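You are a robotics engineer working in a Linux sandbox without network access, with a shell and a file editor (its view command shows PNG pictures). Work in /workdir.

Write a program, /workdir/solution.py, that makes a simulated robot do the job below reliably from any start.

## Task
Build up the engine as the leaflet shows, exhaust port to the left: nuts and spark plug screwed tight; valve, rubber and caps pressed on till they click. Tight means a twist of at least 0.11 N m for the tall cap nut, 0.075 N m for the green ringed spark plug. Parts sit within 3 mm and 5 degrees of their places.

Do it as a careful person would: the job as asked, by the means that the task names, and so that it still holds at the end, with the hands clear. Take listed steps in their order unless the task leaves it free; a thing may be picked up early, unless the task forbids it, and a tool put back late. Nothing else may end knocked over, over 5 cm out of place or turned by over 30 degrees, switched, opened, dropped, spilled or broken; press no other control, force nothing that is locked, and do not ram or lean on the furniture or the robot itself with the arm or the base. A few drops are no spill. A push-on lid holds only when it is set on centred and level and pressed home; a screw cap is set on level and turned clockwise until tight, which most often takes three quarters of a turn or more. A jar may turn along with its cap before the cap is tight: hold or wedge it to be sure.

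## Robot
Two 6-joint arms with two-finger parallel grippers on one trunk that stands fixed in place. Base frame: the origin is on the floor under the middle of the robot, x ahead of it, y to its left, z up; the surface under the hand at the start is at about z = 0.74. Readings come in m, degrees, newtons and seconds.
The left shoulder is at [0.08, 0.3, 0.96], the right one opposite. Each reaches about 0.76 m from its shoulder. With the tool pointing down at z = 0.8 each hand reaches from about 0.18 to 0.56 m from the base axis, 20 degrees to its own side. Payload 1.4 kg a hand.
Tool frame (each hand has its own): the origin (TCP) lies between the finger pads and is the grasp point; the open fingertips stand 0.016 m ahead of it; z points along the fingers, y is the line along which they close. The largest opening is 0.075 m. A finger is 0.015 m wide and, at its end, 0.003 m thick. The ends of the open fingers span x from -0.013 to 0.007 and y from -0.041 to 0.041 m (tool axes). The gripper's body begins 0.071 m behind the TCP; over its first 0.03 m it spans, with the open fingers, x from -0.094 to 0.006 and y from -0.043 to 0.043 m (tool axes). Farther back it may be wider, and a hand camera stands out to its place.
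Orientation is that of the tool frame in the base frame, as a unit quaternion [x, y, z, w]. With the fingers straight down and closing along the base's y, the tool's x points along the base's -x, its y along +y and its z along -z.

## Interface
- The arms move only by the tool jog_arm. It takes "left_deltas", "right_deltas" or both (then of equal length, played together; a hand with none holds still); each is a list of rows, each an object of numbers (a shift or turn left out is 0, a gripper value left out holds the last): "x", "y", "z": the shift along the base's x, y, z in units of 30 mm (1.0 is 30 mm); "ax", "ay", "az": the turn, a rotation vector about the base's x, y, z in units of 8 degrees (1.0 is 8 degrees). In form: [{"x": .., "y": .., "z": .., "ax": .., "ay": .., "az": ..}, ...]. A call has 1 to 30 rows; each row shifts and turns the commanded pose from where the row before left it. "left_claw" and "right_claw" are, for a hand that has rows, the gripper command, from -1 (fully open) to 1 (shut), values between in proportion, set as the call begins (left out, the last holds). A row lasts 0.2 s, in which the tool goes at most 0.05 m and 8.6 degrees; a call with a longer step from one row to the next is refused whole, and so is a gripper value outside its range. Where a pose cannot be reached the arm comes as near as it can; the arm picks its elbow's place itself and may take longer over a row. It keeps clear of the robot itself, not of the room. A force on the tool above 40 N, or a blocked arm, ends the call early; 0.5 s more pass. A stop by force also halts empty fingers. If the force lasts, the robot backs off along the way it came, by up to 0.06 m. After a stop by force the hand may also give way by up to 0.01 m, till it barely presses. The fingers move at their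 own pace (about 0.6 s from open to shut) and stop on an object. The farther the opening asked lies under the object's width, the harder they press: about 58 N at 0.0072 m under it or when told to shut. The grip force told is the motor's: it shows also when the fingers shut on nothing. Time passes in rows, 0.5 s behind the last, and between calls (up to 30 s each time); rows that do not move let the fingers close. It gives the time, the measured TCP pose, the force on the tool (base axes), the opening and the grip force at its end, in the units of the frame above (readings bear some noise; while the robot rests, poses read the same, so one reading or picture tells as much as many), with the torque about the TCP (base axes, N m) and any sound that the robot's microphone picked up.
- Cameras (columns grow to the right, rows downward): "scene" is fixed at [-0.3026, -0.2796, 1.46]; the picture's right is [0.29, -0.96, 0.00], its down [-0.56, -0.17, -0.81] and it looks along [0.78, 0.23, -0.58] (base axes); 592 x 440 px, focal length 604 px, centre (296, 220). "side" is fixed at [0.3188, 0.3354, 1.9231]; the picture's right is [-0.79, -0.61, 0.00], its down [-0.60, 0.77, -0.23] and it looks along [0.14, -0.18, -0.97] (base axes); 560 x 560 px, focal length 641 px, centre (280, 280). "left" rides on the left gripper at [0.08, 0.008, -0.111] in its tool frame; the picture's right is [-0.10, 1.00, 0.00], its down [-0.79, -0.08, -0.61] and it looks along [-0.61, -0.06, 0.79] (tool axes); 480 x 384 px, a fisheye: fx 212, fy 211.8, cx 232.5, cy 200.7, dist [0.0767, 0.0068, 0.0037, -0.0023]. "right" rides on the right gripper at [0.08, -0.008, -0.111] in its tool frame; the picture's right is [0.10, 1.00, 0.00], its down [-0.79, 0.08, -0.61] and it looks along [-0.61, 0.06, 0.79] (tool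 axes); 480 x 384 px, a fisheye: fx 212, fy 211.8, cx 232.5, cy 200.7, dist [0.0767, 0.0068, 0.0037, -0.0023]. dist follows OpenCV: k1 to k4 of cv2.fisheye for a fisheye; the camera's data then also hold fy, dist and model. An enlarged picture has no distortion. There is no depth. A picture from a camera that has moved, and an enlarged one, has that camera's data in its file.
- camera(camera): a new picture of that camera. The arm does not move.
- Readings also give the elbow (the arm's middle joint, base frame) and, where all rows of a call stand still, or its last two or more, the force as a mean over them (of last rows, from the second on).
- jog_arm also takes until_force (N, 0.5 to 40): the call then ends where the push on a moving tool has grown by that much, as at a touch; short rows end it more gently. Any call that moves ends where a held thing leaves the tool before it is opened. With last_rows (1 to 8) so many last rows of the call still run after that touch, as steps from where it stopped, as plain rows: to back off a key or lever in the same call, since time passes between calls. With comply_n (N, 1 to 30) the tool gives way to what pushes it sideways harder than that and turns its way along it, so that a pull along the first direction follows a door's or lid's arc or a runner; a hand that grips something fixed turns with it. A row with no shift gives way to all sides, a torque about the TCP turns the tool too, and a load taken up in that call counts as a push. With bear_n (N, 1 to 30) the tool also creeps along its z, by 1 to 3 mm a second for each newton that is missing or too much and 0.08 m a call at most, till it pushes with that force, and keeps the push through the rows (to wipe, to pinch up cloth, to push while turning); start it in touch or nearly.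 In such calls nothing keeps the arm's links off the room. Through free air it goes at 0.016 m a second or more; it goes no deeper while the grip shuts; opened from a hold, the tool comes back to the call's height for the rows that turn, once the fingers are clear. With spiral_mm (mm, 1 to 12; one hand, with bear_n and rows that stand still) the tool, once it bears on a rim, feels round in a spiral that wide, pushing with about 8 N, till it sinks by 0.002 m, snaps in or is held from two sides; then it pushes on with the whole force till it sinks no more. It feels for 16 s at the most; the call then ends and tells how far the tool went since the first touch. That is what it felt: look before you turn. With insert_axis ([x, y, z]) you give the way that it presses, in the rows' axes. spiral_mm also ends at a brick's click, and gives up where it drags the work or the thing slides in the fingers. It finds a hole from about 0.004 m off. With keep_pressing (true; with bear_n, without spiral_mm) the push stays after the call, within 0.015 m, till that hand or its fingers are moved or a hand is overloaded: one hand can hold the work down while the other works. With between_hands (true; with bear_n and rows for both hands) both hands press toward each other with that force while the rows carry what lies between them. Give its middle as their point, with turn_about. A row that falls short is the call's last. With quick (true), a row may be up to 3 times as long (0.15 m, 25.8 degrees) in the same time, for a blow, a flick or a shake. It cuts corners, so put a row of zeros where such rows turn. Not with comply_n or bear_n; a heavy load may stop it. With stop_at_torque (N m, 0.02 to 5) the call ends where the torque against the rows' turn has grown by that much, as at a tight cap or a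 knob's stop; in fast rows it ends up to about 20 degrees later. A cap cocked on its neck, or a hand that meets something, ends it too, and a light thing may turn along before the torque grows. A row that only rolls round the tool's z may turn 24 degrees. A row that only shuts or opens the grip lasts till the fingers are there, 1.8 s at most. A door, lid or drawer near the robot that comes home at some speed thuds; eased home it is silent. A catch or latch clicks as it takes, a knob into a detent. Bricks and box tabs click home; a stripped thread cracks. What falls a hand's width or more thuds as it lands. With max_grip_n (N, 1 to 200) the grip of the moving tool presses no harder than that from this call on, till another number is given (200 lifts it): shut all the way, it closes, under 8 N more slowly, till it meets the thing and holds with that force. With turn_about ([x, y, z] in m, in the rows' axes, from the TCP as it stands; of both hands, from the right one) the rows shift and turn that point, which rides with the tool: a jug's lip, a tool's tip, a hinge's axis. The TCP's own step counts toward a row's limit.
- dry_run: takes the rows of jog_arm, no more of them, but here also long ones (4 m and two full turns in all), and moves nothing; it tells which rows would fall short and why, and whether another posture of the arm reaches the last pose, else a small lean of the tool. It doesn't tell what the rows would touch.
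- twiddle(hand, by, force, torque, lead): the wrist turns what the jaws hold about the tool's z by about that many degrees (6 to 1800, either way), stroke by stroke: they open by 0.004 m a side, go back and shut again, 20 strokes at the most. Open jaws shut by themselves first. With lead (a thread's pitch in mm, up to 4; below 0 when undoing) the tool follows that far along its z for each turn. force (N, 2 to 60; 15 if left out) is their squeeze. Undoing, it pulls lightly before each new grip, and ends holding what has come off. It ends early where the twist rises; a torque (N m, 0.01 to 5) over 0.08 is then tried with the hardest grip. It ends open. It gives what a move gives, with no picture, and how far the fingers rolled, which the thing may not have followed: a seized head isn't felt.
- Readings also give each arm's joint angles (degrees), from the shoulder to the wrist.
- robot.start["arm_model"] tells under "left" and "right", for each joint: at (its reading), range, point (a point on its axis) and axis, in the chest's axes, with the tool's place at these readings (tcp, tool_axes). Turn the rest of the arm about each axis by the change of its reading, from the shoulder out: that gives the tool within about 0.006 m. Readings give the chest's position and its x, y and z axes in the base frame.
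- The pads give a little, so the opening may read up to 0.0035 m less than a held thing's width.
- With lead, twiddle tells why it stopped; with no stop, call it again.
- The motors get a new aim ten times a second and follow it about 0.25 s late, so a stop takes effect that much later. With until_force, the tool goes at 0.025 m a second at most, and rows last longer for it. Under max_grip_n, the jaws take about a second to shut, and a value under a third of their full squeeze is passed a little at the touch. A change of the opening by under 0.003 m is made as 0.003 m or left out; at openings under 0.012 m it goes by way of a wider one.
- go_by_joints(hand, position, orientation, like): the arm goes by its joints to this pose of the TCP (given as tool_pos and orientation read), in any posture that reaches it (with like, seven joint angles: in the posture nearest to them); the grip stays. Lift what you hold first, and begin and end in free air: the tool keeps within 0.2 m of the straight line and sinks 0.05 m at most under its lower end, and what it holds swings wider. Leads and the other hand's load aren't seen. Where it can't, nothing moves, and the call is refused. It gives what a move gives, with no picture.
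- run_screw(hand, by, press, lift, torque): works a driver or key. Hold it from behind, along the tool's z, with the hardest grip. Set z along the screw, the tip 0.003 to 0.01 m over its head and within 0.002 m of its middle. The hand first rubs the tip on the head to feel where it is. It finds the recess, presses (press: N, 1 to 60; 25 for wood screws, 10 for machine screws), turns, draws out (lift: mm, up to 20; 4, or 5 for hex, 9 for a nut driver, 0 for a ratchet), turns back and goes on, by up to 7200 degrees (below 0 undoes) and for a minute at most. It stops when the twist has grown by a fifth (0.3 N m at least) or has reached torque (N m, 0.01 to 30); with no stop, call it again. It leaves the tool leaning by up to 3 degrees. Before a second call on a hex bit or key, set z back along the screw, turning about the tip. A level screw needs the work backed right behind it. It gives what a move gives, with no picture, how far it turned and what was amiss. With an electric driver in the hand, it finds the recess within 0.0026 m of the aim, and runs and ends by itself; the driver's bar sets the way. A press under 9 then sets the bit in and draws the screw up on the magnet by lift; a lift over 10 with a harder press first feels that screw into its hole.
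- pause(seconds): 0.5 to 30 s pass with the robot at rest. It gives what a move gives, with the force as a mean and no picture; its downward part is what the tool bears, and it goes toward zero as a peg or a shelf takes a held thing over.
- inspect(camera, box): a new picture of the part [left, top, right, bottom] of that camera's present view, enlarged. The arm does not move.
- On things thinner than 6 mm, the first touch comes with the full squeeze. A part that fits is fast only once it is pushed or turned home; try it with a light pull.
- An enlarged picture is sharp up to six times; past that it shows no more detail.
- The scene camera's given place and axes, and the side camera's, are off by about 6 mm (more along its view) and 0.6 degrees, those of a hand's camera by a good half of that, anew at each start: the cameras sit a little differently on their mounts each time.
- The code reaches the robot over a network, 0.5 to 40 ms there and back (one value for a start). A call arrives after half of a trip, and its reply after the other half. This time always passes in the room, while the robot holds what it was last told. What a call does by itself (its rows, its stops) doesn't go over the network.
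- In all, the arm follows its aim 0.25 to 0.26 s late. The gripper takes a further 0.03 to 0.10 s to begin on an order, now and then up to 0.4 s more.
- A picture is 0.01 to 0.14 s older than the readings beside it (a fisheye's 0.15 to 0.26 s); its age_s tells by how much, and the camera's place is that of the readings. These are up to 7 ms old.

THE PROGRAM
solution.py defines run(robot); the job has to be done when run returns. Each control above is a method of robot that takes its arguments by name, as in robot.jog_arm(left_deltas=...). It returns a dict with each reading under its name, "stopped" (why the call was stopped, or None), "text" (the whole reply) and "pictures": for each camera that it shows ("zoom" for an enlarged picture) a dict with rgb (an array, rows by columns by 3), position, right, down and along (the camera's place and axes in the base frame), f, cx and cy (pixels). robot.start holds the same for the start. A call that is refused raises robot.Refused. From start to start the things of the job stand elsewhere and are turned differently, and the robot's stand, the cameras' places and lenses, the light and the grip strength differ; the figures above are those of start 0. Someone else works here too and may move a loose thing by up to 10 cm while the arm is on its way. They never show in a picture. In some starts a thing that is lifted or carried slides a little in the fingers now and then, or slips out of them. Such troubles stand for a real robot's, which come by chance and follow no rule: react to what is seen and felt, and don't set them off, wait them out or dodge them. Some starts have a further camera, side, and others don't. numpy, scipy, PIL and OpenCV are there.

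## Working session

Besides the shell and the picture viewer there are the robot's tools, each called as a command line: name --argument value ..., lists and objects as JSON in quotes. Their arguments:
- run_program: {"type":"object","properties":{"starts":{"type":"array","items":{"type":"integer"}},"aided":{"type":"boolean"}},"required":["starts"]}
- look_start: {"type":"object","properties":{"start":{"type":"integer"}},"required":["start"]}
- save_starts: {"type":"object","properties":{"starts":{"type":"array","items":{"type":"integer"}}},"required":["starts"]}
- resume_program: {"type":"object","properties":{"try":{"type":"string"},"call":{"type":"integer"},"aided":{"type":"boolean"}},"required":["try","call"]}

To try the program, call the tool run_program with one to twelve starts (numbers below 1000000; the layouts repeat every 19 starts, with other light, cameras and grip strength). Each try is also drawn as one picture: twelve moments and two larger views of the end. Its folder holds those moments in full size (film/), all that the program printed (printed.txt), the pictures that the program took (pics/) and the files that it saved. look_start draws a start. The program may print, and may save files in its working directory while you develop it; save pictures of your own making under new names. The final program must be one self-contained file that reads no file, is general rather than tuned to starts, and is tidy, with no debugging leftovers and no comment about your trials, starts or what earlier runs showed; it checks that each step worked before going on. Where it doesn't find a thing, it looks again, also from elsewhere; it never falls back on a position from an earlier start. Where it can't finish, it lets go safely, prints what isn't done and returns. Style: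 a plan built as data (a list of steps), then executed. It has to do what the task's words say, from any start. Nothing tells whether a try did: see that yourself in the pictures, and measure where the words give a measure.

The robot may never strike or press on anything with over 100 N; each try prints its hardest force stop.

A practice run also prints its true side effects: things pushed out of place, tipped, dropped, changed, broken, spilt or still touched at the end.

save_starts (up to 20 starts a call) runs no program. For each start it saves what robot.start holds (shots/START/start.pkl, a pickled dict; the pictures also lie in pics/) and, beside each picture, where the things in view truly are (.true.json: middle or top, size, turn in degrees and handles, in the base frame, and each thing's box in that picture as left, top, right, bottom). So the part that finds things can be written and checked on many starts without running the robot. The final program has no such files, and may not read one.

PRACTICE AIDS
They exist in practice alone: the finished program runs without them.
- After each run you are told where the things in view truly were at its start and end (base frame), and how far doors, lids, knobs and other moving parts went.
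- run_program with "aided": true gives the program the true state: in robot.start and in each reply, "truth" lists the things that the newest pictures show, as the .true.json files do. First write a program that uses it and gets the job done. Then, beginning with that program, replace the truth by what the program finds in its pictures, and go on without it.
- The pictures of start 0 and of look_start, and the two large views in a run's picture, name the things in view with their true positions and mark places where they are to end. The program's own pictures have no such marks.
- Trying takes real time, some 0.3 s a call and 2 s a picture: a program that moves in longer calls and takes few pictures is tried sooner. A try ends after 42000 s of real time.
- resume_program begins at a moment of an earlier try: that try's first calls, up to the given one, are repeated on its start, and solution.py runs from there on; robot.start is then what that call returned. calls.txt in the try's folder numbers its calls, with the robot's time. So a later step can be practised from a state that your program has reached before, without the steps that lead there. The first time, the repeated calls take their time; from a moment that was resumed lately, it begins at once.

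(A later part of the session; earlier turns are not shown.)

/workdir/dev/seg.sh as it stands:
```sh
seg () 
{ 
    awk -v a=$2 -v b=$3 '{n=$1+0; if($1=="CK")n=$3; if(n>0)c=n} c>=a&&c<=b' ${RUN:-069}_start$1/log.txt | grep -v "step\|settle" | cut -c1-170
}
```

```bash
cd /workdir/runs; . ../dev/seg.sh; RUN=073 seg 54 372 560 | grep -v "lock\|line up\|sink\|level\|triang" | cut -c1-170 | tail -48; RUN=073 seg 74 1 270 | grep -v "lock\|line up\|sink\|level\|triang" | cut -c1-190 | tail -22
```

```text
377 look at dowel [(array([-0.97,  0.82,  0.23, -0.43,  0.31, -0.01]), 0.82)]
377 plan dowel 3.97 [('right', 'hold 12 lean -24', 'skew 0', 24, [0.03, 0.03, 0.09], 1.0)]
383 examine dowel 0.69 [-1.57 -1.29 -0.42  1.84  2.35  9.29]
385 examine dowel 0.90 [ -0.27   1.56   0.58  -1.27  -2.26 -12.82]
387 examine dowel 0.89 [-0.52  0.36  0.54 -0.13 -0.22 11.93]
390 grip 8.60 of 10.00 40.50 [ 0.09  0.57 -1.12 -0.88 -0.38 -0.94]
392 load dowel 0.87 82 [ -2.79   0.05  -1.91  -0.05 -10.36  -0.08] opening 8.60
395 load dowel 0.87 83 [-0.01  0.1  -0.38 -0.24 -0.68 -0.36] opening 8.60
397 watched True
400 load dowel 0.87 84 [ 0.11  0.02 -0.17 -0.05 -0.06 -0.08] opening 8.60
406 off [2.45 0.91] height 8.02 [ 1.49 -1.95  0.01]
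410 off [-0.57  0.02] height 7.82 [ 1.97 -1.23  0.01]
415 lowered [ 0.53  0.84  0.83 -0.27  1.27 -0.  ]
416   shake 3 [-0.47 -0.09  1.28 -0.03 -0.24 -0.06]
420 lowered [ 0.58  0.88  0.91 -0.29  1.12 -0.  ]
425 load dowel 0.88 82 [-0.61  0.62 -0.7  -1.33 -3.12 -2.12] opening 8.60
431 off [ 0.82 -1.55] height 7.76 [ 1.35 -1.72  0.01]
435 off [ 0.81 -1.02] height 7.49 [ 0.45 -2.62  0.01]
439 off [ 0.86 -0.75] height 7.48 [ 0.92 -2.52  0.01]
443 off [ 2.37 -0.01] height 7.27 [ 0.52 -3.43  0.01]
447 off [-3.16 -0.77] height 8.72 [ 1.02 -1.04  0.01]
451 off [4.02 0.72] height 6.23 [ 0.16 -2.68  0.01]
455 off [-0.58 -0.02] height 8.84 [ 0.48 -1.57  0.01]
460 lowered [ 0.59  0.57  0.74  0.48  1.97 -0.  ]
461   shake 3 [ 1.29 -1.49  0.64 -0.67 -0.94 -0.07]
465 lowered [ 3.56 -0.44  0.35  0.35  0.99 -0.  ]
470 load dowel 0.88 86 [ 2.34  0.1   0.96 -0.28  9.11 -0.3 ] opening 8.60
476 off [1.84 1.21] height 6.04 [-0.32 -1.1   0.01]
480 off [-0.7   0.83] height 6.43 [ 0.47 -1.89  0.01]
484 off [-2.51 -0.65] height 12.10 [-0.24 -1.47  0.01]
488 off [-0.49 -0.01] height 10.73 [-0.64 -0.49  0.01]
492 off [-0.82 -0.27] height 5.06 [-1.05 -0.32  0.01]
496 off [-0.03 -0.19] height 5.19 [-1.11  0.02  0.01]
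501 lowered [-0.48 -0.11 -9.6  -0.48  0.9  -0.  ]
CK call 505 t 502 cpu 71 placed dowel
507 locate dowel [0.81 0.8  0.87 0.83] [ 0.48 -0.71  7.52 -3.24 -2.53 -0.  ]
507 standing 7.77 False
527 locate dowel [0.9  0.79 0.7  0.39] [ 0.26 -0.07  0.32 -0.25 -2.26 -0.02]
527 standing 0.45 False
CK call 527 t 531 cpu 72 done 4 dowel
536 look at dowel [(array([-0.11,  1.86,  0.07,  0.01, -0.13,  0.06]), 0.85)]
536 plan dowel 2.99 [('left', 'hold 24 lean 48', 'skew 0', 24, [-0.03, -0.03, 0.09], 1.0)]
dowel: the left arm was stopped: stopped in row 4 (left hand): the force on the tool passed its limit at 65 N (the readings are from after the stop); the commanded pose i
CK call 540 t 555 cpu 74 trouble
548 look at dowel []
98 plan oil cap 14.49 [('left', 'hold 47 lean -160', 'skew 0', 40, [-0.27, -0.2, 0.02], -1.0), ('left', 'hold 50 lean -136', 'skew 0', 40, [-0.23, -0.21, 0.02], -0.3), ('
104 examine oil cap 0.91 [-0.62 -1.5   0.43 -0.07  0.96  5.96]
106 examine oil cap 0.90 [ 1.01 -1.52 -0.45 -0.15 -0.23  0.28]
108 examine oil cap 0.81 [  0.29  -0.9    0.71  -0.35   0.46 -11.61]
113 grip 24.40 of 26.00 39.90 [ 0.51 -0.37  0.87  0.01 -0.65  0.24]
115 load oil cap 0.76 286 [-1.12 -0.06  0.87 -0.19  0.99  0.16] opening 24.40
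118 load oil cap 0.78 286 [ 0.19  0.05 -0.31  0.01 -0.05 -0.1 ] opening 24.40
121 put down True [ 0.82 -0.19  1.33 -0.14  0.03  0.28]
131 look at oil cap [(array([ 0.54,  0.16,  0.13,  0.13, -0.07,  0.03]), 1.13)]
131 plan oil cap 8.48 [('left', 'hold 50 lean -136', 'skew 0', 40, [-0.23, -0.21, 0.02], -0.3), ('left', 'hold 14 lean -64', 'skew 0', 40, [0.14, -0.01, 0.08], 1.0)]
136 examine oil cap 0.86 [0.56 0.07 0.56 0.23 0.2  6.03]
138 examine oil cap 0.84 [ 0.22 -0.76  0.71 -0.25  0.14 -6.06]
140 examine oil cap 0.77 [ 0.   -0.22 -0.25  0.04  0.12  5.32]
143 grip 24.40 of 26.00 37.90 [ 0.27  0.36 -0.02 -0.28 -0.09 -0.02]
145 load oil cap 0.78 245 [-0.44 -0.15  0.49  0.11  0.05 -0.18] opening 24.40
148 load oil cap 0.84 245 [ 0.11  0.02 -0.18  0.02  0.01 -0.07] opening 24.40
151 put down True [-1.09 -0.34  0.6   0.02  0.38  0.12]
161 look at oil cap []
183 look at oil cap []
232 look at oil cap []
oil cap: no oil cap is to be found
CK call 266 t 330 cpu 50 trouble
```

```bash
cd /workdir; ls; ls dev | head -150 | tr '\n' ' '; echo; wc -l src/*.py; cat dev/main.py; cat dev/snaps.py; cat dev/t97.py; nproc; free -g; df -h /workdir | tail -1
```

```text
bak
dev
pics
runs
shots
solution.py
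src
start0
all28.sh an3.py an3b.py an3c.py an4.py an5.py an6.py build.py cal27.pkl cal28.pkl cal9.pkl calib1.py calib2.py calib3.py calib4.py calib5.py calib6.py dig.py drag1.py eng.py eng_side.pkl engdef.py engp2.pkl engviews.pkl exp1.py exp10.py exp11.py exp12.py exp13.py exp13_gasket.py exp14.py exp15.py exp16.py exp17.py exp18.py exp19.py exp2.py exp20.py exp21.py exp22.py exp23.py exp24.py exp25.py exp26.py exp27.py exp28.py exp3.py exp4.py exp5.py exp6.py exp7.py exp8.py exp9.py exp_base.py exp_d.py grip1.py grip2.py grip3.py harness.py kin0.py lay9.py lib.py main.py mock.py mont.py names.py off.py par.sh parts1.py parts2.py parts3.py parts4.py parts5.py rec.py scr.py seg.sh shapes.pkl snaps.pkl snaps.py sub.py sur sv.py t1.py t10.py t11.py t12.py t13.py t14.py t15.py t16.py t17.py t18.py t19.py t2.py t20.py t21.py t22.py t23.py t24.py t25.py t26.py t27.py t28.py t29.py t3.py t30.py t31.py t32.py t33.py t34.py t35.py t36.py t37.py t38.py t39.py t4.py t40.py t41.py t42.py t43.py t44.py t45.py t46.py t47.py t48.py t5.py t50.py t51.py t52.py t53.py t54.py t6.py t60.py t61.py t62.py t63.py t7.py t70.py t71.py t72.py t73.py t74.py t75.py t76.py t77.py t78.py t79.py t8.py t80.py t81.py 
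   279 src/a_geometry.py
   262 src/b_shapes.py
   320 src/c_vision.py
   154 src/d_linkage.py
   527 src/e_arm.py
   181 src/f_start.py
   536 src/g_parts.py
   262 src/gr_finder.py
   169 src/gs_survey.py
   534 src/h_skills.py
    24 src/i_plan.py
   310 src/j_job.py
  3558 total
def upgrade(e):
    pass
def script(robot,e):
    global STATE
    QUIET.update(['cand','found','mount'])
    if e is None:
        e=STATE=Job(robot);e.prepare()
        print('found',[(b.name,(apply(inv(e.engine.T),b.centre())*1000).round().tolist(),round(angle(b.T[:3,2],Z)/DEG),round(float(b.merit),2)) for b in e.room.bodies[1:]])
    failed=[];crashes=0;e.done=max(e.done,FIRST)
    while e.done<min(len(PLAN),LAST):
        try: e.work(PLAN[:LAST])
        except Exception:
            traceback.print_exc(file=sys.stdout);crashes+=1;checkpoint(e,'crash')
            if crashes<3: continue
        if e.done<min(len(PLAN),LAST):
            kind=PLAN[e.done].kind;failed.append((e.done,kind.name));print('FAILED',failed)
            if kind in (BARREL,HEAD,PLUG) or len(failed)>2: break
            e.done+=1+(kind is VALVE)
    e.recover()
    for a in e.arms: a.park()
    print('END',e.done,failed)
FIRST=0;LAST=99
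ATTEMPTS=4
"""offline access to snapshots: for s in Snaps(run).of('line_up'): e,a,k=s.load(); e.line_up(*a,**k)"""
import glob,pickle,io,zlib,sys,os
for _f in sorted(glob.glob('/workdir/src/[a-z]*_*.py')): exec(compile(open(_f).read(),_f,'exec'))
OFFLINE=True
exec(open('/workdir/dev/harness.py').read())
sys.path.insert(0,"/workdir/dev")
SHOWN=[]
def show(view,bodies,name='',covers=()):
    im=(255*(view.rgb[...,::-1]/255.)**(1/1.3)).astype(np.uint8).copy()
    for k,b in enumerate(bodies):
        n,p,a=visible(view,b,covers,300,border=0)
        for u,v in view.project(apply(b.world(),p)): cv2.circle(im,(int(round(u*4)),int(round(v*4))),3,[(0,255,0),(255,255,0),(255,0,255),(0,255,255)][k%4],-1,cv2.LINE_AA,2)
    cv2.putText(im,f'{ROBOT.n} {name}',(4,14),0,.5,(0,255,255),1);SHOWN.append(im)
def sheet(cols=4,scale=.8,ims=None):
    ims=[cv2.resize(i,(int(480*scale),)*2,interpolation=cv2.INTER_AREA) for i in (SHOWN if ims is None else ims)];ims+=[ims[0]*0]*(-len(ims)%cols)
    cv2.imwrite('/tmp/a.png',np.vstack([np.hstack(ims[k:k+cols]) for k in range(0,len(ims),cols)]))
def record(*a): pass
def checkpoint(*a): pass
def _all(path):
    out=[]
    with open(path,'rb') as f:
        while 1:
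            try: out.append(pickle.load(f))
            except EOFError: return out
class Played:
    class Refused(Exception): pass
    def __init__(s,run,n): s.run,s.n=run,n
    def __getattr__(s,k):
        def call(**a):
            s.n+=1;kind,r=s.run.replies[s.n]
            if kind!=k: raise StopIteration(f'{s.n}: {kind} was called, not {k}')
            r=dict(r)
            if k=='inspect': r['pictures']={'zoom':{**r['pictures']['zoom'],'rgb':s.run.picture(s.n)}}
            return r
        return call
class Run:
    def __init__(s,name):
        s.dir=sorted(glob.glob(f'/workdir/runs/{name}' if '_' in str(name) else f'/workdir/runs/{name}_*'))[0];s.name=os.path.basename(s.dir)
        s.replies={n:(k,r) for n,k,r in _all(s.dir+'/replies.pkl')};s.snaps=_all(s.dir+'/snaps.pkl');s.shapes=[]
        for d in _all(s.dir+'/shapes.pkl'): o=Shape.__new__(Shape);o.__dict__.update(d);s.shapes.append(o)
    def picture(s,n):
        if not hasattr(s,'files'):
            f=sorted(glob.glob(s.dir+'/pics/*_zoom.png'),key=lambda f:int(os.path.basename(f).split('_')[0]));ns=[k for k in sorted(s.replies) if s.replies[k][0]=='inspect']
            s.files=dict(zip(ns[::-1],f[::-1]))
        return cv2.imread(s.files[n])[...,::-1].copy()
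    def of(s,*tags): return [x for x in s.snaps if x[0] in tags]
    def at(s,n,tag=None): return [x for x in s.snaps if x[1]<n and tag in (None,x[0])][-1]
    def load(s,x):
        global ROBOT
        ROBOT=Played(s,x[1]);names=_named();names['ROBOT']=ROBOT
        class U(pickle.Unpickler):
            def persistent_load(u,k): return (np.zeros(k[1],np.uint8) if k[0]=='blank' else s.shapes[k[1]]) if isinstance(k,tuple) else names[k]
        e,(a,k)=U(io.BytesIO(zlib.decompress(x[3]))).load()
        if 'upgrade' in globals(): upgrade(e)
        return e,a,k
    def redo(s,x):
        e,a,k=s.load(x);return e,a,getattr(e,x[0])(*a,**k)
import time
exec(open('snaps.py').read())
def trace(*a):pass
R=Run('073_start50')
for n in (976,1015,1305,1795):
    x=[x for x in R.of('moves') if x[1]==n][-1]
    e,a,r=R.redo(x);part=a[1]
    print(n,r[1],describe(e,r[0]))
    if r[0]: m=r[0][0];arm=m.arm;arm.opening=m.opening;T=shifted(part.T@m.grasp,.08*exit_way(part.T@m.grasp))
    else: arm,T,sh=plan_rake(e.arms,part);arm.opening=0;T=shifted(T,HOVER*exit_way(T))
    for o in (arm.other,arm):
        t=time.time();c=o.route(o.home if o is arm.other else arm.postures(T)[0]);print('  ',o.side,len(c),round(time.time()-t,2),o.free(o.divided(c,.02,8*DEG)),[(q/DEG).round().astype(int).tolist() for q in c]);o.q=c[-1]
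# all travels
ts=[];bad=0
for s in (50,46,54):
  R=Run(f'073_start{s}');S=R.of('get_level','look_at','gauge')
  for x,y in list(zip(S,S[1:]))[::2]:
    e,_,_=R.load(x);e2,_,_=R.load(y)
    for arm,b in zip(e.arms,e2.arms):
        if np.abs(arm.q-b.q).max()<.2 or arm.load is not None: continue
        arm.other.q=arm.other.home;t=time.time()
        try: c=arm.route(b.q);ts.append((time.time()-t,len(c)))
        except Trouble: bad+=1;print('bad',s,x[1],y[1],arm.free(arm.q[None]),arm.free(b.q[None]),time.time()-t)
ts=np.array(ts);print(len(ts),bad,ts.mean(0),ts.max(0))
2
               total        used        free      shared  buff/cache   available
Mem:               3           0           3           0           0           3
Swap:              0           0           0
/dev/vda        252G   12G   70G  15% /
```

```bash
cd /workdir; cat src/e_arm.py
```

```text
# ---------------------------------------------------------------- the room and the arms

class Body(Frame):
    """A thing with a shape and a pose."""

    def __init__(self, name, shape, T, parent=None, halo=-0.25 * MM):
        super().__init__(T, parent, shape)
        self.name, self.halo = name, halo

    def centre(self):
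        return apply(self.world(), self.shape.middle)


def trunk_shape():
    s = Shape(10)
    s.box((-250, -431, 785), (160, 431, 865), "black")
    for side in (1, -1):
        s.lathe([(54, 850), (54, 1015)], "black", at(60, side * 300))
    s.box((-160, -50, 895), (-30, 50, 1500), "black")
    return s.finish()


class Room:
    """Everything that stands on or by the bench."""

    def __init__(self):
        self.trunk = Body("trunk", trunk_shape(), np.eye(4), halo=4 * MM)
        self.bodies = []
        self.engine = None
        self.walls = np.zeros((0, 4))

    def clearance(self, balls, skip=(), table=True):
        """The least gap between the balls (rows of x, y, z and radius) and the things."""
        balls = balls.reshape(-1, 4)
        least = (balls[:, 2] - balls[:, 3]).min() - TABLE if table else 1.0
        for wall in self.walls:
            least = min(least, (balls[:, :3] @ wall[:3] + wall[3] - balls[:, 3]).min())
        low, high = (balls[:, :3] - balls[:, 3:]).min(0), (balls[:, :3] + balls[:, 3:]).max(0)
        for body in self.bodies:
            centre = body.centre()
            if body not in skip and norm(centre - np.clip(centre, low, high)) < body.shape.radius + 0.04:
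                least = min(least, body.shape.gap(apply(inv(body.world()), balls[:, :3]), balls[:, 3]))
        return least

    def touching(self, balls, skip):
        """For each set of balls: whether any of them is inside a thing."""
        hit = np.zeros(len(balls), bool)
        for body in self.bodies + [self.trunk]:
            near = np.linalg.norm(balls[:, 0, :3] - body.centre(), axis=1) < body.shape.radius + 0.22
            for chunk in np.array_split(np.flatnonzero(near & ~hit & (body not in skip)), len(balls) // 300 + 1):
                points, radii = apply(inv(body.world()), balls[chunk, :, :3]), balls[chunk, :, 3]
                inside = np.linalg.norm(points - np.clip(points, body.shape.low, body.shape.high), axis=2) <= radii
                inside[inside] = body.shape.distance(points[inside]) < radii[inside]
                hit[chunk] = inside.any(1)
        return hit

    def floor(self, points):
        """The height of what there is to rest on under each point."""
        heights = np.full(points.shape[:-1], TABLE)
        for body in self.bodies:
            if body.shape.floors:
                local = apply(inv(body.world()), points)
                for x, y, wide, deep, top in body.shape.floors:
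                    heights[(np.abs(local[..., 0] - x) < wide) & (np.abs(local[..., 1] - y) < deep)] = TABLE + top
        return heights

    def dropped(self, shape, T):
        """A pose, lowered or raised till the shape rests on something."""
        points = apply(T, shape.skin[:, :3])
        return shifted(T, Z * (self.floor(points) - points[:, 2]).max())


def carried(poses, balls):
    """Balls given in a frame, at each of its poses."""
    points = balls[:, :3] @ np.swapaxes(poses[..., :3, :3], -1, -2) + poses[..., None, :3, 3]
    return np.concatenate([points, np.broadcast_to(balls[:, 3:], points.shape[:-1] + (1,))], -1)


def hand_balls(opening):
    """Balls that cover the hand; those far from the fingertips are padded, since their place is less sure."""
    finger = FINGER_BALLS + [0, opening / 2, 0, 0]
    balls = np.vstack([finger, finger * [1, -1, 1, 1], PALM_BALLS])
    balls[:, 3] += 0.03 * np.maximum(np.linalg.norm(balls[:, :3] * [1, 0, 1], axis=1) - 0.02, 0)
    return balls


def stance(yaw, pitch, roll=0.0):
    """Tool orientations that lean from straight down towards a heading, then roll about the fingers."""
    return turns(2, yaw) @ turns(1, -pitch) @ DOWN @ turns(2, roll)


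def poses_of(positions, matrices):
    T = np.zeros(np.broadcast_shapes(np.shape(positions)[:-1], np.shape(matrices)[:-2]) + (4, 4))
    T[..., :3, :3], T[..., :3, 3], T[..., 3, 3] = matrices, positions, 1
    return T


FOLDED = np.radians([0, -55, 126, 56, 90, 0])
ROOM_TO_LIMITS = 4 * DEG
MOST_OPEN = 0.075
JOINT_COST = np.array([1.5, 1.0, 1.0, 0.6, 0.6, 0.4])
UNLOADED = np.array([True, False, False, False, True, True])
JITTER = np.array([0.08, 0.13, 0.17, 0.2, 0.2, 0.3]) * DEG
TUG = np.array([1.7, 1.15, 1.15, 1.15, 1.15, 1.15])
STIFFNESS = np.array([80.0, 80.0, 80.0, 10.0, 10.0, 10.0])


class Arm:
    """One arm with its hand and camera. Poses are the true ones, as far as they are known."""

    def __init__(self, robot, side, room):
        self.robot, self.side, self.room = robot, side, room
        self.linkage = Linkage(robot.start, side)
        self.lens = robot.start["pictures"][side]
        self.other = self.load = self.command = None
        self.gripped = 0.0
        self.home = np.r_[math.copysign(45 * DEG, self.linkage.foot[1]), FOLDED[1:]]
        self.fix, self.fixed_at = np.eye(4), FOLDED
        self.q, self.slack = FOLDED, np.zeros(6)
        self.adrift, self.clicks, self.bench = True, 0, None
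        self.boost, self.tugged = TUG, np.zeros(6)
        self.droop, self.drag, self.lessons = np.radians([0, -0.3, 0, 0, 0, 0]), np.zeros(6), np.zeros(6)
        self.read(robot.start)
        axes = rot(rotvec(np.c_[self.lens["right"], self.lens["down"], self.lens["along"]]))
        self.mount = inv(self.told) @ pose(self.lens["position"], axes)

    # ---- readings

    def read(self, reply):
        self.reply = reply
        self.told = pose(reply[self.side + "_tool_pos"], Rotation.from_quat(reply[self.side + "_orientation"]).as_matrix())
        before, self.q = self.q, self.linkage.angles(reply[self.side + "_joint angles"], self.told[:3, 3])
        self.opening = float(reply[self.side + "_opening"])
        if self.command is None:
            self.command = self.q
        self.aim = self.command - self.burden(self.q)
        lead = self.aim - self.q
        loose = np.where(np.abs(lead) > 0.15 * DEG, np.sign(lead), self.slack + (self.q - before) / (0.16 * DEG))
        self.slack = np.clip(np.where(UNLOADED, loose, lead / self.friction(self.q)), -1, 1)
        self.hand = Frame(self.correction(self.q) @ self.modelled())
        self.fingers = [Body("finger", shape, pose((0, side * self.opening / 2, 0)), self.hand, 0.6 * MM)
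                        for side, shape in FINGERS.items()]
        self.palm = Body("palm", PALM, np.eye(4), self.hand, 3 * MM)
        if self.load is not None:
            self.load.parent = self.hand

    def modelled(self):
        return self.linkage.true(self.q, self.slack)[2]

    def correction(self, q):
        """What the last sighting of the engine added to the model; it fades away from that posture."""
        share = math.exp(-(norm(q - self.fixed_at) / 0.6) ** 2)
        anchor = self.linkage.links(self.fixed_at)[2]
        return blend(anchor, self.fix @ anchor, share) @ inv(anchor)

    def learn(self):
        """Keep what a fit has found of the hand's pose."""
        self.fix, self.fixed_at = self.hand.T @ inv(self.modelled()), self.q

    def postures(self, T):
        """The readings that give these poses of the hand, and the room left to the joints' limits."""
        middle = self.linkage.readings(T.reshape(-1, 4, 4)[-1])[0]
        return self.linkage.readings(inv(self.correction(middle)) @ T)

    def heft(self, q):
        """The torque with which each joint carries the load."""
        if self.load is None:
            return 0.0
        points, axes, T = self.linkage.links(q)
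        centre = (T @ np.r_[apply(self.load.T, self.load.shape.middle), 1])[..., None, :3]
        return self.load.kind.weight * np.cross(axes, centre - points)[..., 2]

    def friction(self, q):
        """How far the command must be ahead of each joint to keep it moving."""
        degrees = np.array([0.48, 0.35, 0.6, 1.0, 0.95, 0.74]) + np.abs(self.linkage.weight(q)) * [0, 0.12, 0.08, 0.25, 0, 0]
        return (degrees + np.abs(self.heft(q)) * np.array([0, 0.18, 0.13, 0.7, 0.7, 0.7])) * DEG + self.drag

    def burden(self, q):
        """How far the command must be ahead of each joint to carry the arm and its load."""
        return self.droop + self.heft(q) / STIFFNESS

    def relief(self, q):
        """How much of a great burden is left to the friction at rest: with the command too far ahead, the arm is stopped."""
        share = np.clip((abs(self.burden(q)[1:4].sum()) - 8.5 * DEG) / (6 * DEG), 0, 0.6)
        return share * self.friction(q) * np.sign(self.heft(q)) * ~UNLOADED

    # ---- keeping clear

    def limb_balls(self, q):
        points, axes, _ = self.linkage.true(q)
        back = unit(points[..., 2, :] - points[..., 3, :])
        knee = points[..., 2, :] + 0.055 * np.cross(axes[..., 2, :], back)
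        spans = [(points[..., 1, :], points[..., 2, :], 5, 0.05), (knee, points[..., 3, :], 6, 0.045),
                 (points[..., 4, :], points[..., 4, :] - 0.06 * axes[..., 4, :], 3, 0.04)]
        return np.stack([np.concatenate([a + (b - a) * share, np.full(a.shape[:-1] + (1,), radius)], -1)
                         for a, b, count, radius in spans for share in np.linspace(0, 1, count)], -2)

    def outline(self, q):
        """A few coarse balls for the whole arm."""
        hand = np.array([(-0.04, 0, -0.15, 0.04), (-0.07, 0, -0.07, 0.06), (-0.02, 0, -0.07, 0.06),
                         (-0.01, 0, -0.015, 0.045), (0.04, 0, -0.122, 0.025), (0.088, 0, -0.122, 0.025)])
        if self.load is not None:
            hand = np.vstack([hand, np.r_[apply(self.load.T, self.load.shape.middle), self.load.shape.radius]])
        return np.concatenate([self.limb_balls(q), carried(self.linkage.true(q)[2], hand)], -2)

    def apart(self, q, other_q):
        """The least gap between the arms, beyond that which the robot keeps by itself."""
        a, b = self.outline(q).reshape(-1, 1, 4), self.other.outline(other_q).reshape(1, -1, 4)
        return float((np.linalg.norm(a[..., :3] - b[..., :3], axis=2) - a[..., 3] - b[..., 3]).min()) - 0.022

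    def clearance(self, q, opening=None, skip=(), table=True):
        """The least gap between the empty arm, in any of these postures, and the room or the trunk."""
        balls, limbs = hand_balls(self.opening if opening is None else opening), self.limb_balls(q)
        hand, told = carried(self.linkage.true(q)[2], balls), carried(self.linkage.links(q)[2], balls[:-6])
        outer = np.concatenate([part for one in (hand, told) for part in (one[..., ::4, :], one[..., -len(PALM_BALLS):, :])]
                               + [limbs[..., 6:, :] + [0, 0, 0, 0.01]], -2).reshape(-1, 4)
        least = min(self.room.trunk.shape.gap(outer[:, :3], outer[:, 3]) - 0.006,
                    self.room.clearance(limbs[..., 3:, :], skip) - 0.006)
        return least if least < 0 else min(least, self.room.clearance(hand, skip, table))

    def free(self, path):
        """The least gap on a way through open space, the load and the other arm included."""
        skip = [self.load]
        least = min(self.apart(path, self.other.q), self.clearance(path, skip=skip))
        if self.load is not None and least > 0:
            load = carried(self.linkage.true(path)[2] @ self.load.T, self.load.shape.skin)
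            outer = load.reshape(-1, 4)
            least = min(least, self.room.clearance(load, skip), self.room.trunk.shape.gap(outer[:, :3], outer[:, 3]))
        return least

    def divided(self, corners, shift, turn_by):
        """Postures along straight lines in joint space, close enough for the tool to move in such steps."""
        path = [corners[0][None]]
        for a, b in zip(corners, corners[1:]):
            T = self.linkage.links(np.linspace(a, b, 9))[2]
            steps = np.array([gap(P, Q) for P, Q in zip(T, T[1:])])
            count = 8 * max(np.linalg.norm(steps[:, :3], axis=1).max() / shift,
                            np.linalg.norm(steps[:, 3:], axis=1).max() / turn_by)
            path.append(np.linspace(a, b, int(count) + 2)[1:])
        return np.vstack(path)

    def detours(self, start, goal):
        """Postures by way of which the arm may get round things, the likeliest first."""
        for lift, q in itertools.product((8, 16, 28), ((start + goal) / 2, start, goal)):
            yield q + np.array([0, -lift, 0, lift / 2, 0, 0]) * DEG
        folded = [np.r_[q[0], FOLDED[1:]] for q in (start, goal)]
        yield from folded
        chance = np.random.default_rng(0)
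        for spread, q in zip(np.linspace(0.05, 0.5, 240), itertools.cycle([start, goal, start, goal] + folded)):
            yield q - [0, spread, 0, 0, 0, 0] + chance.normal(0, spread / 2, 6)

    def route(self, goal):
        """Corners in joint space of a free way to a posture. Ways are grown from both ends till they meet."""
        least = min(self.free(self.q[None]), self.free(goal[None]), 0.02) - 0.003
        low, high = (self.linkage.limits + [ROOM_TO_LIMITS, -ROOM_TO_LIMITS]).T

        def leads(way, q, to_end=False):
            path = self.divided([way[-1], q], 0.02, 8 * DEG)
            middle = path[3 * (len(way) == 1):len(path) - 3 * to_end]
            return (not len(middle) or self.free(middle) > max(least, 0.012)) and self.free(np.r_[path[:3], path[-3:]]) > least

        if leads([self.q], goal, True):
            return [self.q, goal]
        sides = [[self.q]], [[goal]]
        for detour in self.detours(self.q, goal):
            q, found = np.clip(detour, np.maximum(low, [-2, -2, 0.5, -2, 0, -3]), high), []
            for ways in sides if self.free(q[None]) > max(least, 0.012) else ():
                near = ways[:1] + sorted(ways[1:], key=lambda way: norm(way[-1] - q))[:2]
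                found += itertools.islice((way for way in near if leads(way, q)), 1)
                if found and found[-1][0] is ways[0][0]:
                    ways.append(found[-1] + [q])
            if len(found) == 2:
                return found[0] + [q] + found[1][::-1]
        raise Trouble(f"the {self.side} arm finds no free way")

    # ---- moving

    def play(self, aims, **options):
        """Command these postures, one a row. Tells why the arm stopped early, if it did."""
        rows, last, aims = [], self.linkage.links(self.command)[2], np.asarray(aims)
        for T in self.linkage.links(aims + self.burden(aims))[2]:
            step = gap(last, T)
            count = int(max(norm(step[:3]) / 0.049, norm(step[3:]) / (8.5 * DEG))) + 1
            values = np.r_[step[:3] / 0.03, step[3:] / (8 * DEG)] / count
            for k in range(count):
                rows.append((dict(zip(("x", "y", "z", "ax", "ay", "az"), values.tolist())),
                             pose(last[:3, 3] + step[:3] * (k + 1) / count,
                                  rot(step[3:] * (k + 1) / count) @ last[:3, :3])))
            last = T
        for first in range(0, len(rows), 30):
            part = rows[first:first + 30]
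            try:
                reply = self.robot.jog_arm(**{self.side + "_deltas": [row for row, _ in part]}, **options)
            except self.robot.Refused as refusal:
                return str(refusal)
            self.clicks += any(sound in reply["text"].partition("heard")[2] for sound in ("snap", "click"))
            trouble = reply["stopped"] or ("out of reach" if "out of reach" in reply["text"] else None)
            self.command = None if trouble else self.linkage.solve(part[-1][1])[0]
            self.adrift |= bool(options)
            self.read(reply)
            self.other.read(reply)
            if trouble:
                self.adrift = self.other.adrift = True
                return trouble
        return None

    def follow(self, path, rest=2, push=0.0, free=False, wait=0, **options):
        """Go along postures, with the command ahead of each joint by its friction and by a push."""
        path, self.tugged = np.vstack([self.q, path]), np.zeros(6)
        leads, lead = [], np.clip((self.aim - self.q) / self.friction(self.q), -1, 1)
        for k in range(1, len(path)):
            ahead = path[min(k + 2, len(path) - 1)] - path[k - 1]
            moving = np.minimum(np.abs(ahead) / (0.12 * DEG), 1) ** 2
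            lead = moving * np.sign(ahead) + (1 - moving) * lead * 0.5
            leads.append(lead)
        aims = path[1:] + np.array(leads) * (self.friction(path[1:]) - self.linkage.errors[PLAY]) + push
        eased = [path[-1] - self.relief(path[-1])] if self.load is not None and self.load.kind.weight else []
        trouble = self.play(np.vstack([self.q] * wait + [aims] + [aims[-1]] * rest + eased), **options)
        record('follow', self, path)
        if trouble:
            raise Trouble(f"the {self.side} arm was stopped: {trouble}")
        if free and rest > 1 and not eased:
            way = np.sign(path[-1] - path[-2]) * (np.abs(path[-1] - path[-2]) > 0.2 * DEG)
            self.lessons += np.abs(way)
            change = np.abs(way) * np.clip(self.q - path[-1], -DEG, DEG) * np.maximum(1 / (self.lessons + 6), 0.04)
            self.droop, self.drag = self.droop - change, np.maximum(self.drag - change * way, -0.25 * DEG)

    def travel(self, goal, rest=2):
        """Go through open space to a posture."""
        self.anchor()
        speed = 0.04 if self.load is None else 0.032
        self.follow(self.divided(self.route(goal), speed, 8 * DEG)[1:], rest, free=True)
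        if np.abs(self.q - goal).max() > 6 * DEG:
            raise Trouble(f"the {self.side} arm did not get through")

    def anchor(self):
        """Set the command anew: the rows only add to it, and it strays at a stop or while the hand touches things."""
        if not self.adrift:
            return
        T = self.linkage.links(self.command)[2]
        try:
            reply = self.robot.go_by_joints(hand=self.side, position=T[:3, 3].tolist(),
                                            orientation=Rotation.from_matrix(T[:3, :3]).as_quat().tolist(),
                                            like=list(self.reply[self.side + "_joint angles"]))
        except self.robot.Refused:
            return
        self.adrift = False
        self.read(reply)
        self.other.read(reply)

    def park(self):
        if np.abs(self.q - self.home).max() > 6 * DEG:
            self.travel(self.home, rest=0)

    def lift(self, shift, step=0.008, rest=2):
        """Go straight by a shift, or as much of it as the arm reaches. Tells whether it moved."""
        for share in (1, 0.7, 0.4):
            goal = shifted(self.hand.T, share * shift)
            if self.postures(goal)[1] > -DEG:
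                self.glide(goal, step, rest)
                return True
        return False

    def retreat(self):
        """Lift the hand and its load till they are clear of things."""
        for _ in range(7):
            way = exit_way(self.hand.T) if self.load is None else Z
            if self.free(self.q[None]) > 0.006 or not self.lift(0.025 * way, rest=1):
                return

    def glide(self, goal, step=0.012, rest=2, free=False):
        """Go straight to a pose."""
        way = gap(self.hand.T, goal)
        count = int(max(norm(way[:3]) / step, norm(way[3:]) / (500 * step * DEG))) + 1
        path, room = self.postures(np.array([blend(self.hand.T, goal, (k + 1) / count) for k in range(count)]))
        if room.min() < -3 * DEG:
            raise Trouble(f"the {self.side} arm cannot reach")
        self.follow(path, rest, free=free)

    def sinking(self, point):
        """The way in which a point of the hand goes down when the shoulder alone turns."""
        return unit(self.linkage.jacobian(self.q, point)[:3, 1])

    def nudge_by(self, error, point, weights):
        """Make up for a small shift and turn of a point of the hand, by a short tug on the fewest joints."""
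        J, error, options = weights @ self.linkage.jacobian(self.q, point), weights @ error, []
        for chosen in itertools.product((0, 1), repeat=6):
            step = np.linalg.solve((J * chosen).T @ (J * chosen) + 1e-4 * np.eye(6), (J * chosen).T @ error)
            options.append((norm(error - J @ step) ** 2 + norm(J * chosen * JITTER) ** 2, step))
        step = min(options[1:], key=lambda option: option[0])[1]
        way, start, play = np.sign(step), self.q, self.linkage.errors[PLAY]
        link = start + play * self.slack
        end, friction = link + step - play * way, self.friction(start) * way
        boost = np.where(way * self.tugged > 0, self.boost, TUG)
        tug, hold = (np.where(step, end + friction * share, self.aim) for share in (boost, 0.55))
        if self.play([tug, tug, hold]):
            self.anchor()
        share = (self.q + play * self.slack - link) / np.where(step, step, np.nan)
        trace('   step', self.side, step / DEG, 'share', share, 'boost', boost, 'friction', friction / DEG)
        boost = np.clip(boost + 0.12 * (share < 0.35) + 0.08 * (share < 0.1) - 0.16 * (share > 1.5), TUG - 0.3, TUG + 1.2)
        self.boost, self.tugged = np.where(step, boost, self.boost), np.where(step, way, self.tugged)

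    def settle(self, goal, tolerance=1.2 * MM, tries=4):
        """Bring the fingertips close to where a pose puts them."""
        weights = np.diag([1, 1, 1, 0.02, 0.02, 0.02])
        for _ in range(tries):
            error = gap(self.hand.T, goal)
            trace('settle', weights @ error * 1000)
            if norm(weights @ error) < tolerance:
                break
            self.nudge_by(error, self.hand.T[:3, 3], weights)

    def sink(self, point, depth):
        """Lower a point of the hand by turning the shoulder alone, which keeps it from straying sideways."""
        rate = -self.linkage.jacobian(self.q, point)[2, 1]
        end, lead = self.q[1] + depth / rate, self.friction(self.q)[1] * 1.1
        aims = np.tile(self.q + (self.aim - self.q) * 0.5, (6, 1))
        for _ in range(2 + bool(np.any(self.heft(self.q)))):
            aims[:, 1] = np.interp(range(6), (0, 4), (self.q[1], end)) + lead
            self.play(aims)
            trace('  sink', depth * 1000, 'short', (end - self.q[1]) * rate * 1000)
            if (end - self.q[1]) * rate < 2.5 * MM:
                break
            lead += min(end - self.q[1], 0.6 * DEG)
        self.adrift = True

    def leaning(self, force, point):
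        """The lead of the command with which a point of the hand pushes with a force."""
        torque = self.linkage.jacobian(self.q, point)[:3].T @ force
        return torque / STIFFNESS

    def shake(self, point, radius, twist, force):
        """Stir a point of the hand round in small circles, and twist it to and fro, while it pushes down."""
        shares = np.abs(np.sin(np.linspace(0, math.pi, 22)[1:])) ** 0.5
        circles = [shifted(about(point, rot(Z * twist * share * math.sin(k * 0.6))) @ self.hand.T,
                           radius * share * compass(k * math.pi / 4)) for k, share in enumerate(shares)]
        push = np.outer(np.maximum.accumulate(shares), self.leaning(-force * Z, point))
        self.follow(self.postures(np.array(circles))[0], rest=1, push=push)
        trace('  shake', force, G6(circles[-1], self.hand.T))
        self.play([self.q])

    def press(self, point, force):
        """Push a point of the hand down with a force, and ease off again."""
        self.anchor()
        start, lead = self.q, self.leaning(-force * Z, point)
        way = gap(*self.linkage.links(np.array([start, start + lead]))[2])
        shares = np.linspace(0, 1, min(int(max(norm(way[:3]) / 0.03, norm(way[3:]) / (6 * DEG))) + 2, 14))
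        self.play(start + np.r_[shares[1:], 1, 1, shares[-2::-1]][:, None] * lead)
        self.adrift = True

    def claw(self, opening, force=200):
        """The order to open or shut the fingers; they press with this force at the most."""
        return {self.side + "_claw": float(np.clip(1 - 2 * opening / MOST_OPEN, -1, 1)), "max_grip_n": force}

    def has_lost(self):
        return self.load is not None and self.opening < 0.4 * self.gripped

    def check_load(self):
        if self.has_lost():
            raise Trouble(f"the {self.load.name} has slipped out of the fingers")

    def jaws(self, opening, force=200, rows=1):
        return self.play([self.aim] * rows, **self.claw(opening, force))

    # ---- seeing

    def box_round(self, centre, half):
        """The box of the fisheye picture whose enlargement covers a square, given as slopes off the axis."""
        lens = self.lens
        matrix = np.array([[lens["f"], 0, lens["cx"]], [0, lens.get("fy", lens["f"]), lens["cy"]], [0, 0, 1.0]])
        dist, size = np.array(lens["dist"], float), lens["rgb"].shape[1::-1]
        corners = np.array([[-1, -1], [1, -1], [1, 1], [-1, 1.0]])
        pixels = cv2.fisheye.distortPoints((centre + half * corners)[None], matrix, dist)[0]
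        box = np.array([max(pixels[0, 0], pixels[3, 0]), max(pixels[0, 1], pixels[1, 1]),
                        min(pixels[1, 0], pixels[2, 0]), min(pixels[2, 1], pixels[3, 1])])
        box[:2] = np.clip(box[:2], 0, np.array(size) - 20.0)
        box[2:] = np.clip(box[2:], box[:2] + 20, size)
        return box.tolist()

    def picture(self, point, radius):
        """An enlarged picture of the ball round a point."""
        local = apply(inv(self.hand.T @ self.mount), point)
        depth = max(local[2], 0.03)
        half = min(max(radius * norm(local) / depth ** 2, 0.17), 1.1)
        reply = self.robot.inspect(camera=self.side, box=self.box_round(np.clip(local[:2] / depth, -1.3, 1.3), half))
        view = View(reply["pictures"]["zoom"], Frame(self.mount, self.hand))
        view.arm, view.covers = self, self.fingers + [self.palm]
        view.limbs = np.vstack([self.limb_balls(self.q)[:11], self.other.outline(self.other.q)])
        return view

    def cover(self):
        """The arm as another camera sees it."""
        return self.fingers + [self.palm, Body("camera", CAMERA, np.eye(4), self.hand, 2 * MM)]

    def viewpoints(self, point, far, rise, want=None):
        """Postures from which the camera sees a point past the fingers, the most convenient first."""
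        outward = heading(point - self.linkage.foot)
        yaw, pitch, roll, distance = (a.ravel() for a in np.meshgrid(
            outward + np.arange(-180, 180, 15) * DEG, np.arange(90 - rise[1], 91 - rise[0], 8) * DEG,
            np.array([-70, -35, 0, 35, 70]) * DEG, np.linspace(*far, 4)))
        R = stance(yaw, pitch, roll)
        eyes = point - R[:, :, 2] * distance[:, None]
        R = R @ turns(1, np.array(11 * DEG))
        q, room = self.linkage.readings(poses_of(eyes - R @ self.mount[:3, 3], R))
        cost = np.linalg.norm((q - self.q) * JOINT_COST, axis=1) + 8 * (distance - far[0])
        if want is not None:
            cost += want(eyes)
        order = [k for k in np.argsort(cost) if room[k] > 2 * ROOM_TO_LIMITS]
        return q[order], eyes[order]

    def face(self, point, far=(0.2, 0.32), rise=(35, 90), want=None, sees=None, avoid=None):
        """Take the camera to where it sees a point. Tells whether there is such a place."""
        ways = 0
        for q, eye in zip(*self.viewpoints(point, far, rise, want)):
            if avoid is not None and self.apart(q, avoid) < 0.008:
                continue
            if (sees is None or sees(eye)) and self.free(q[None]) > 0.025:
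                try:
                    self.travel(q, rest=3)
                    return True
                except Trouble:
                    ways += 1
                    if ways > 2:
                        break
        return False
```

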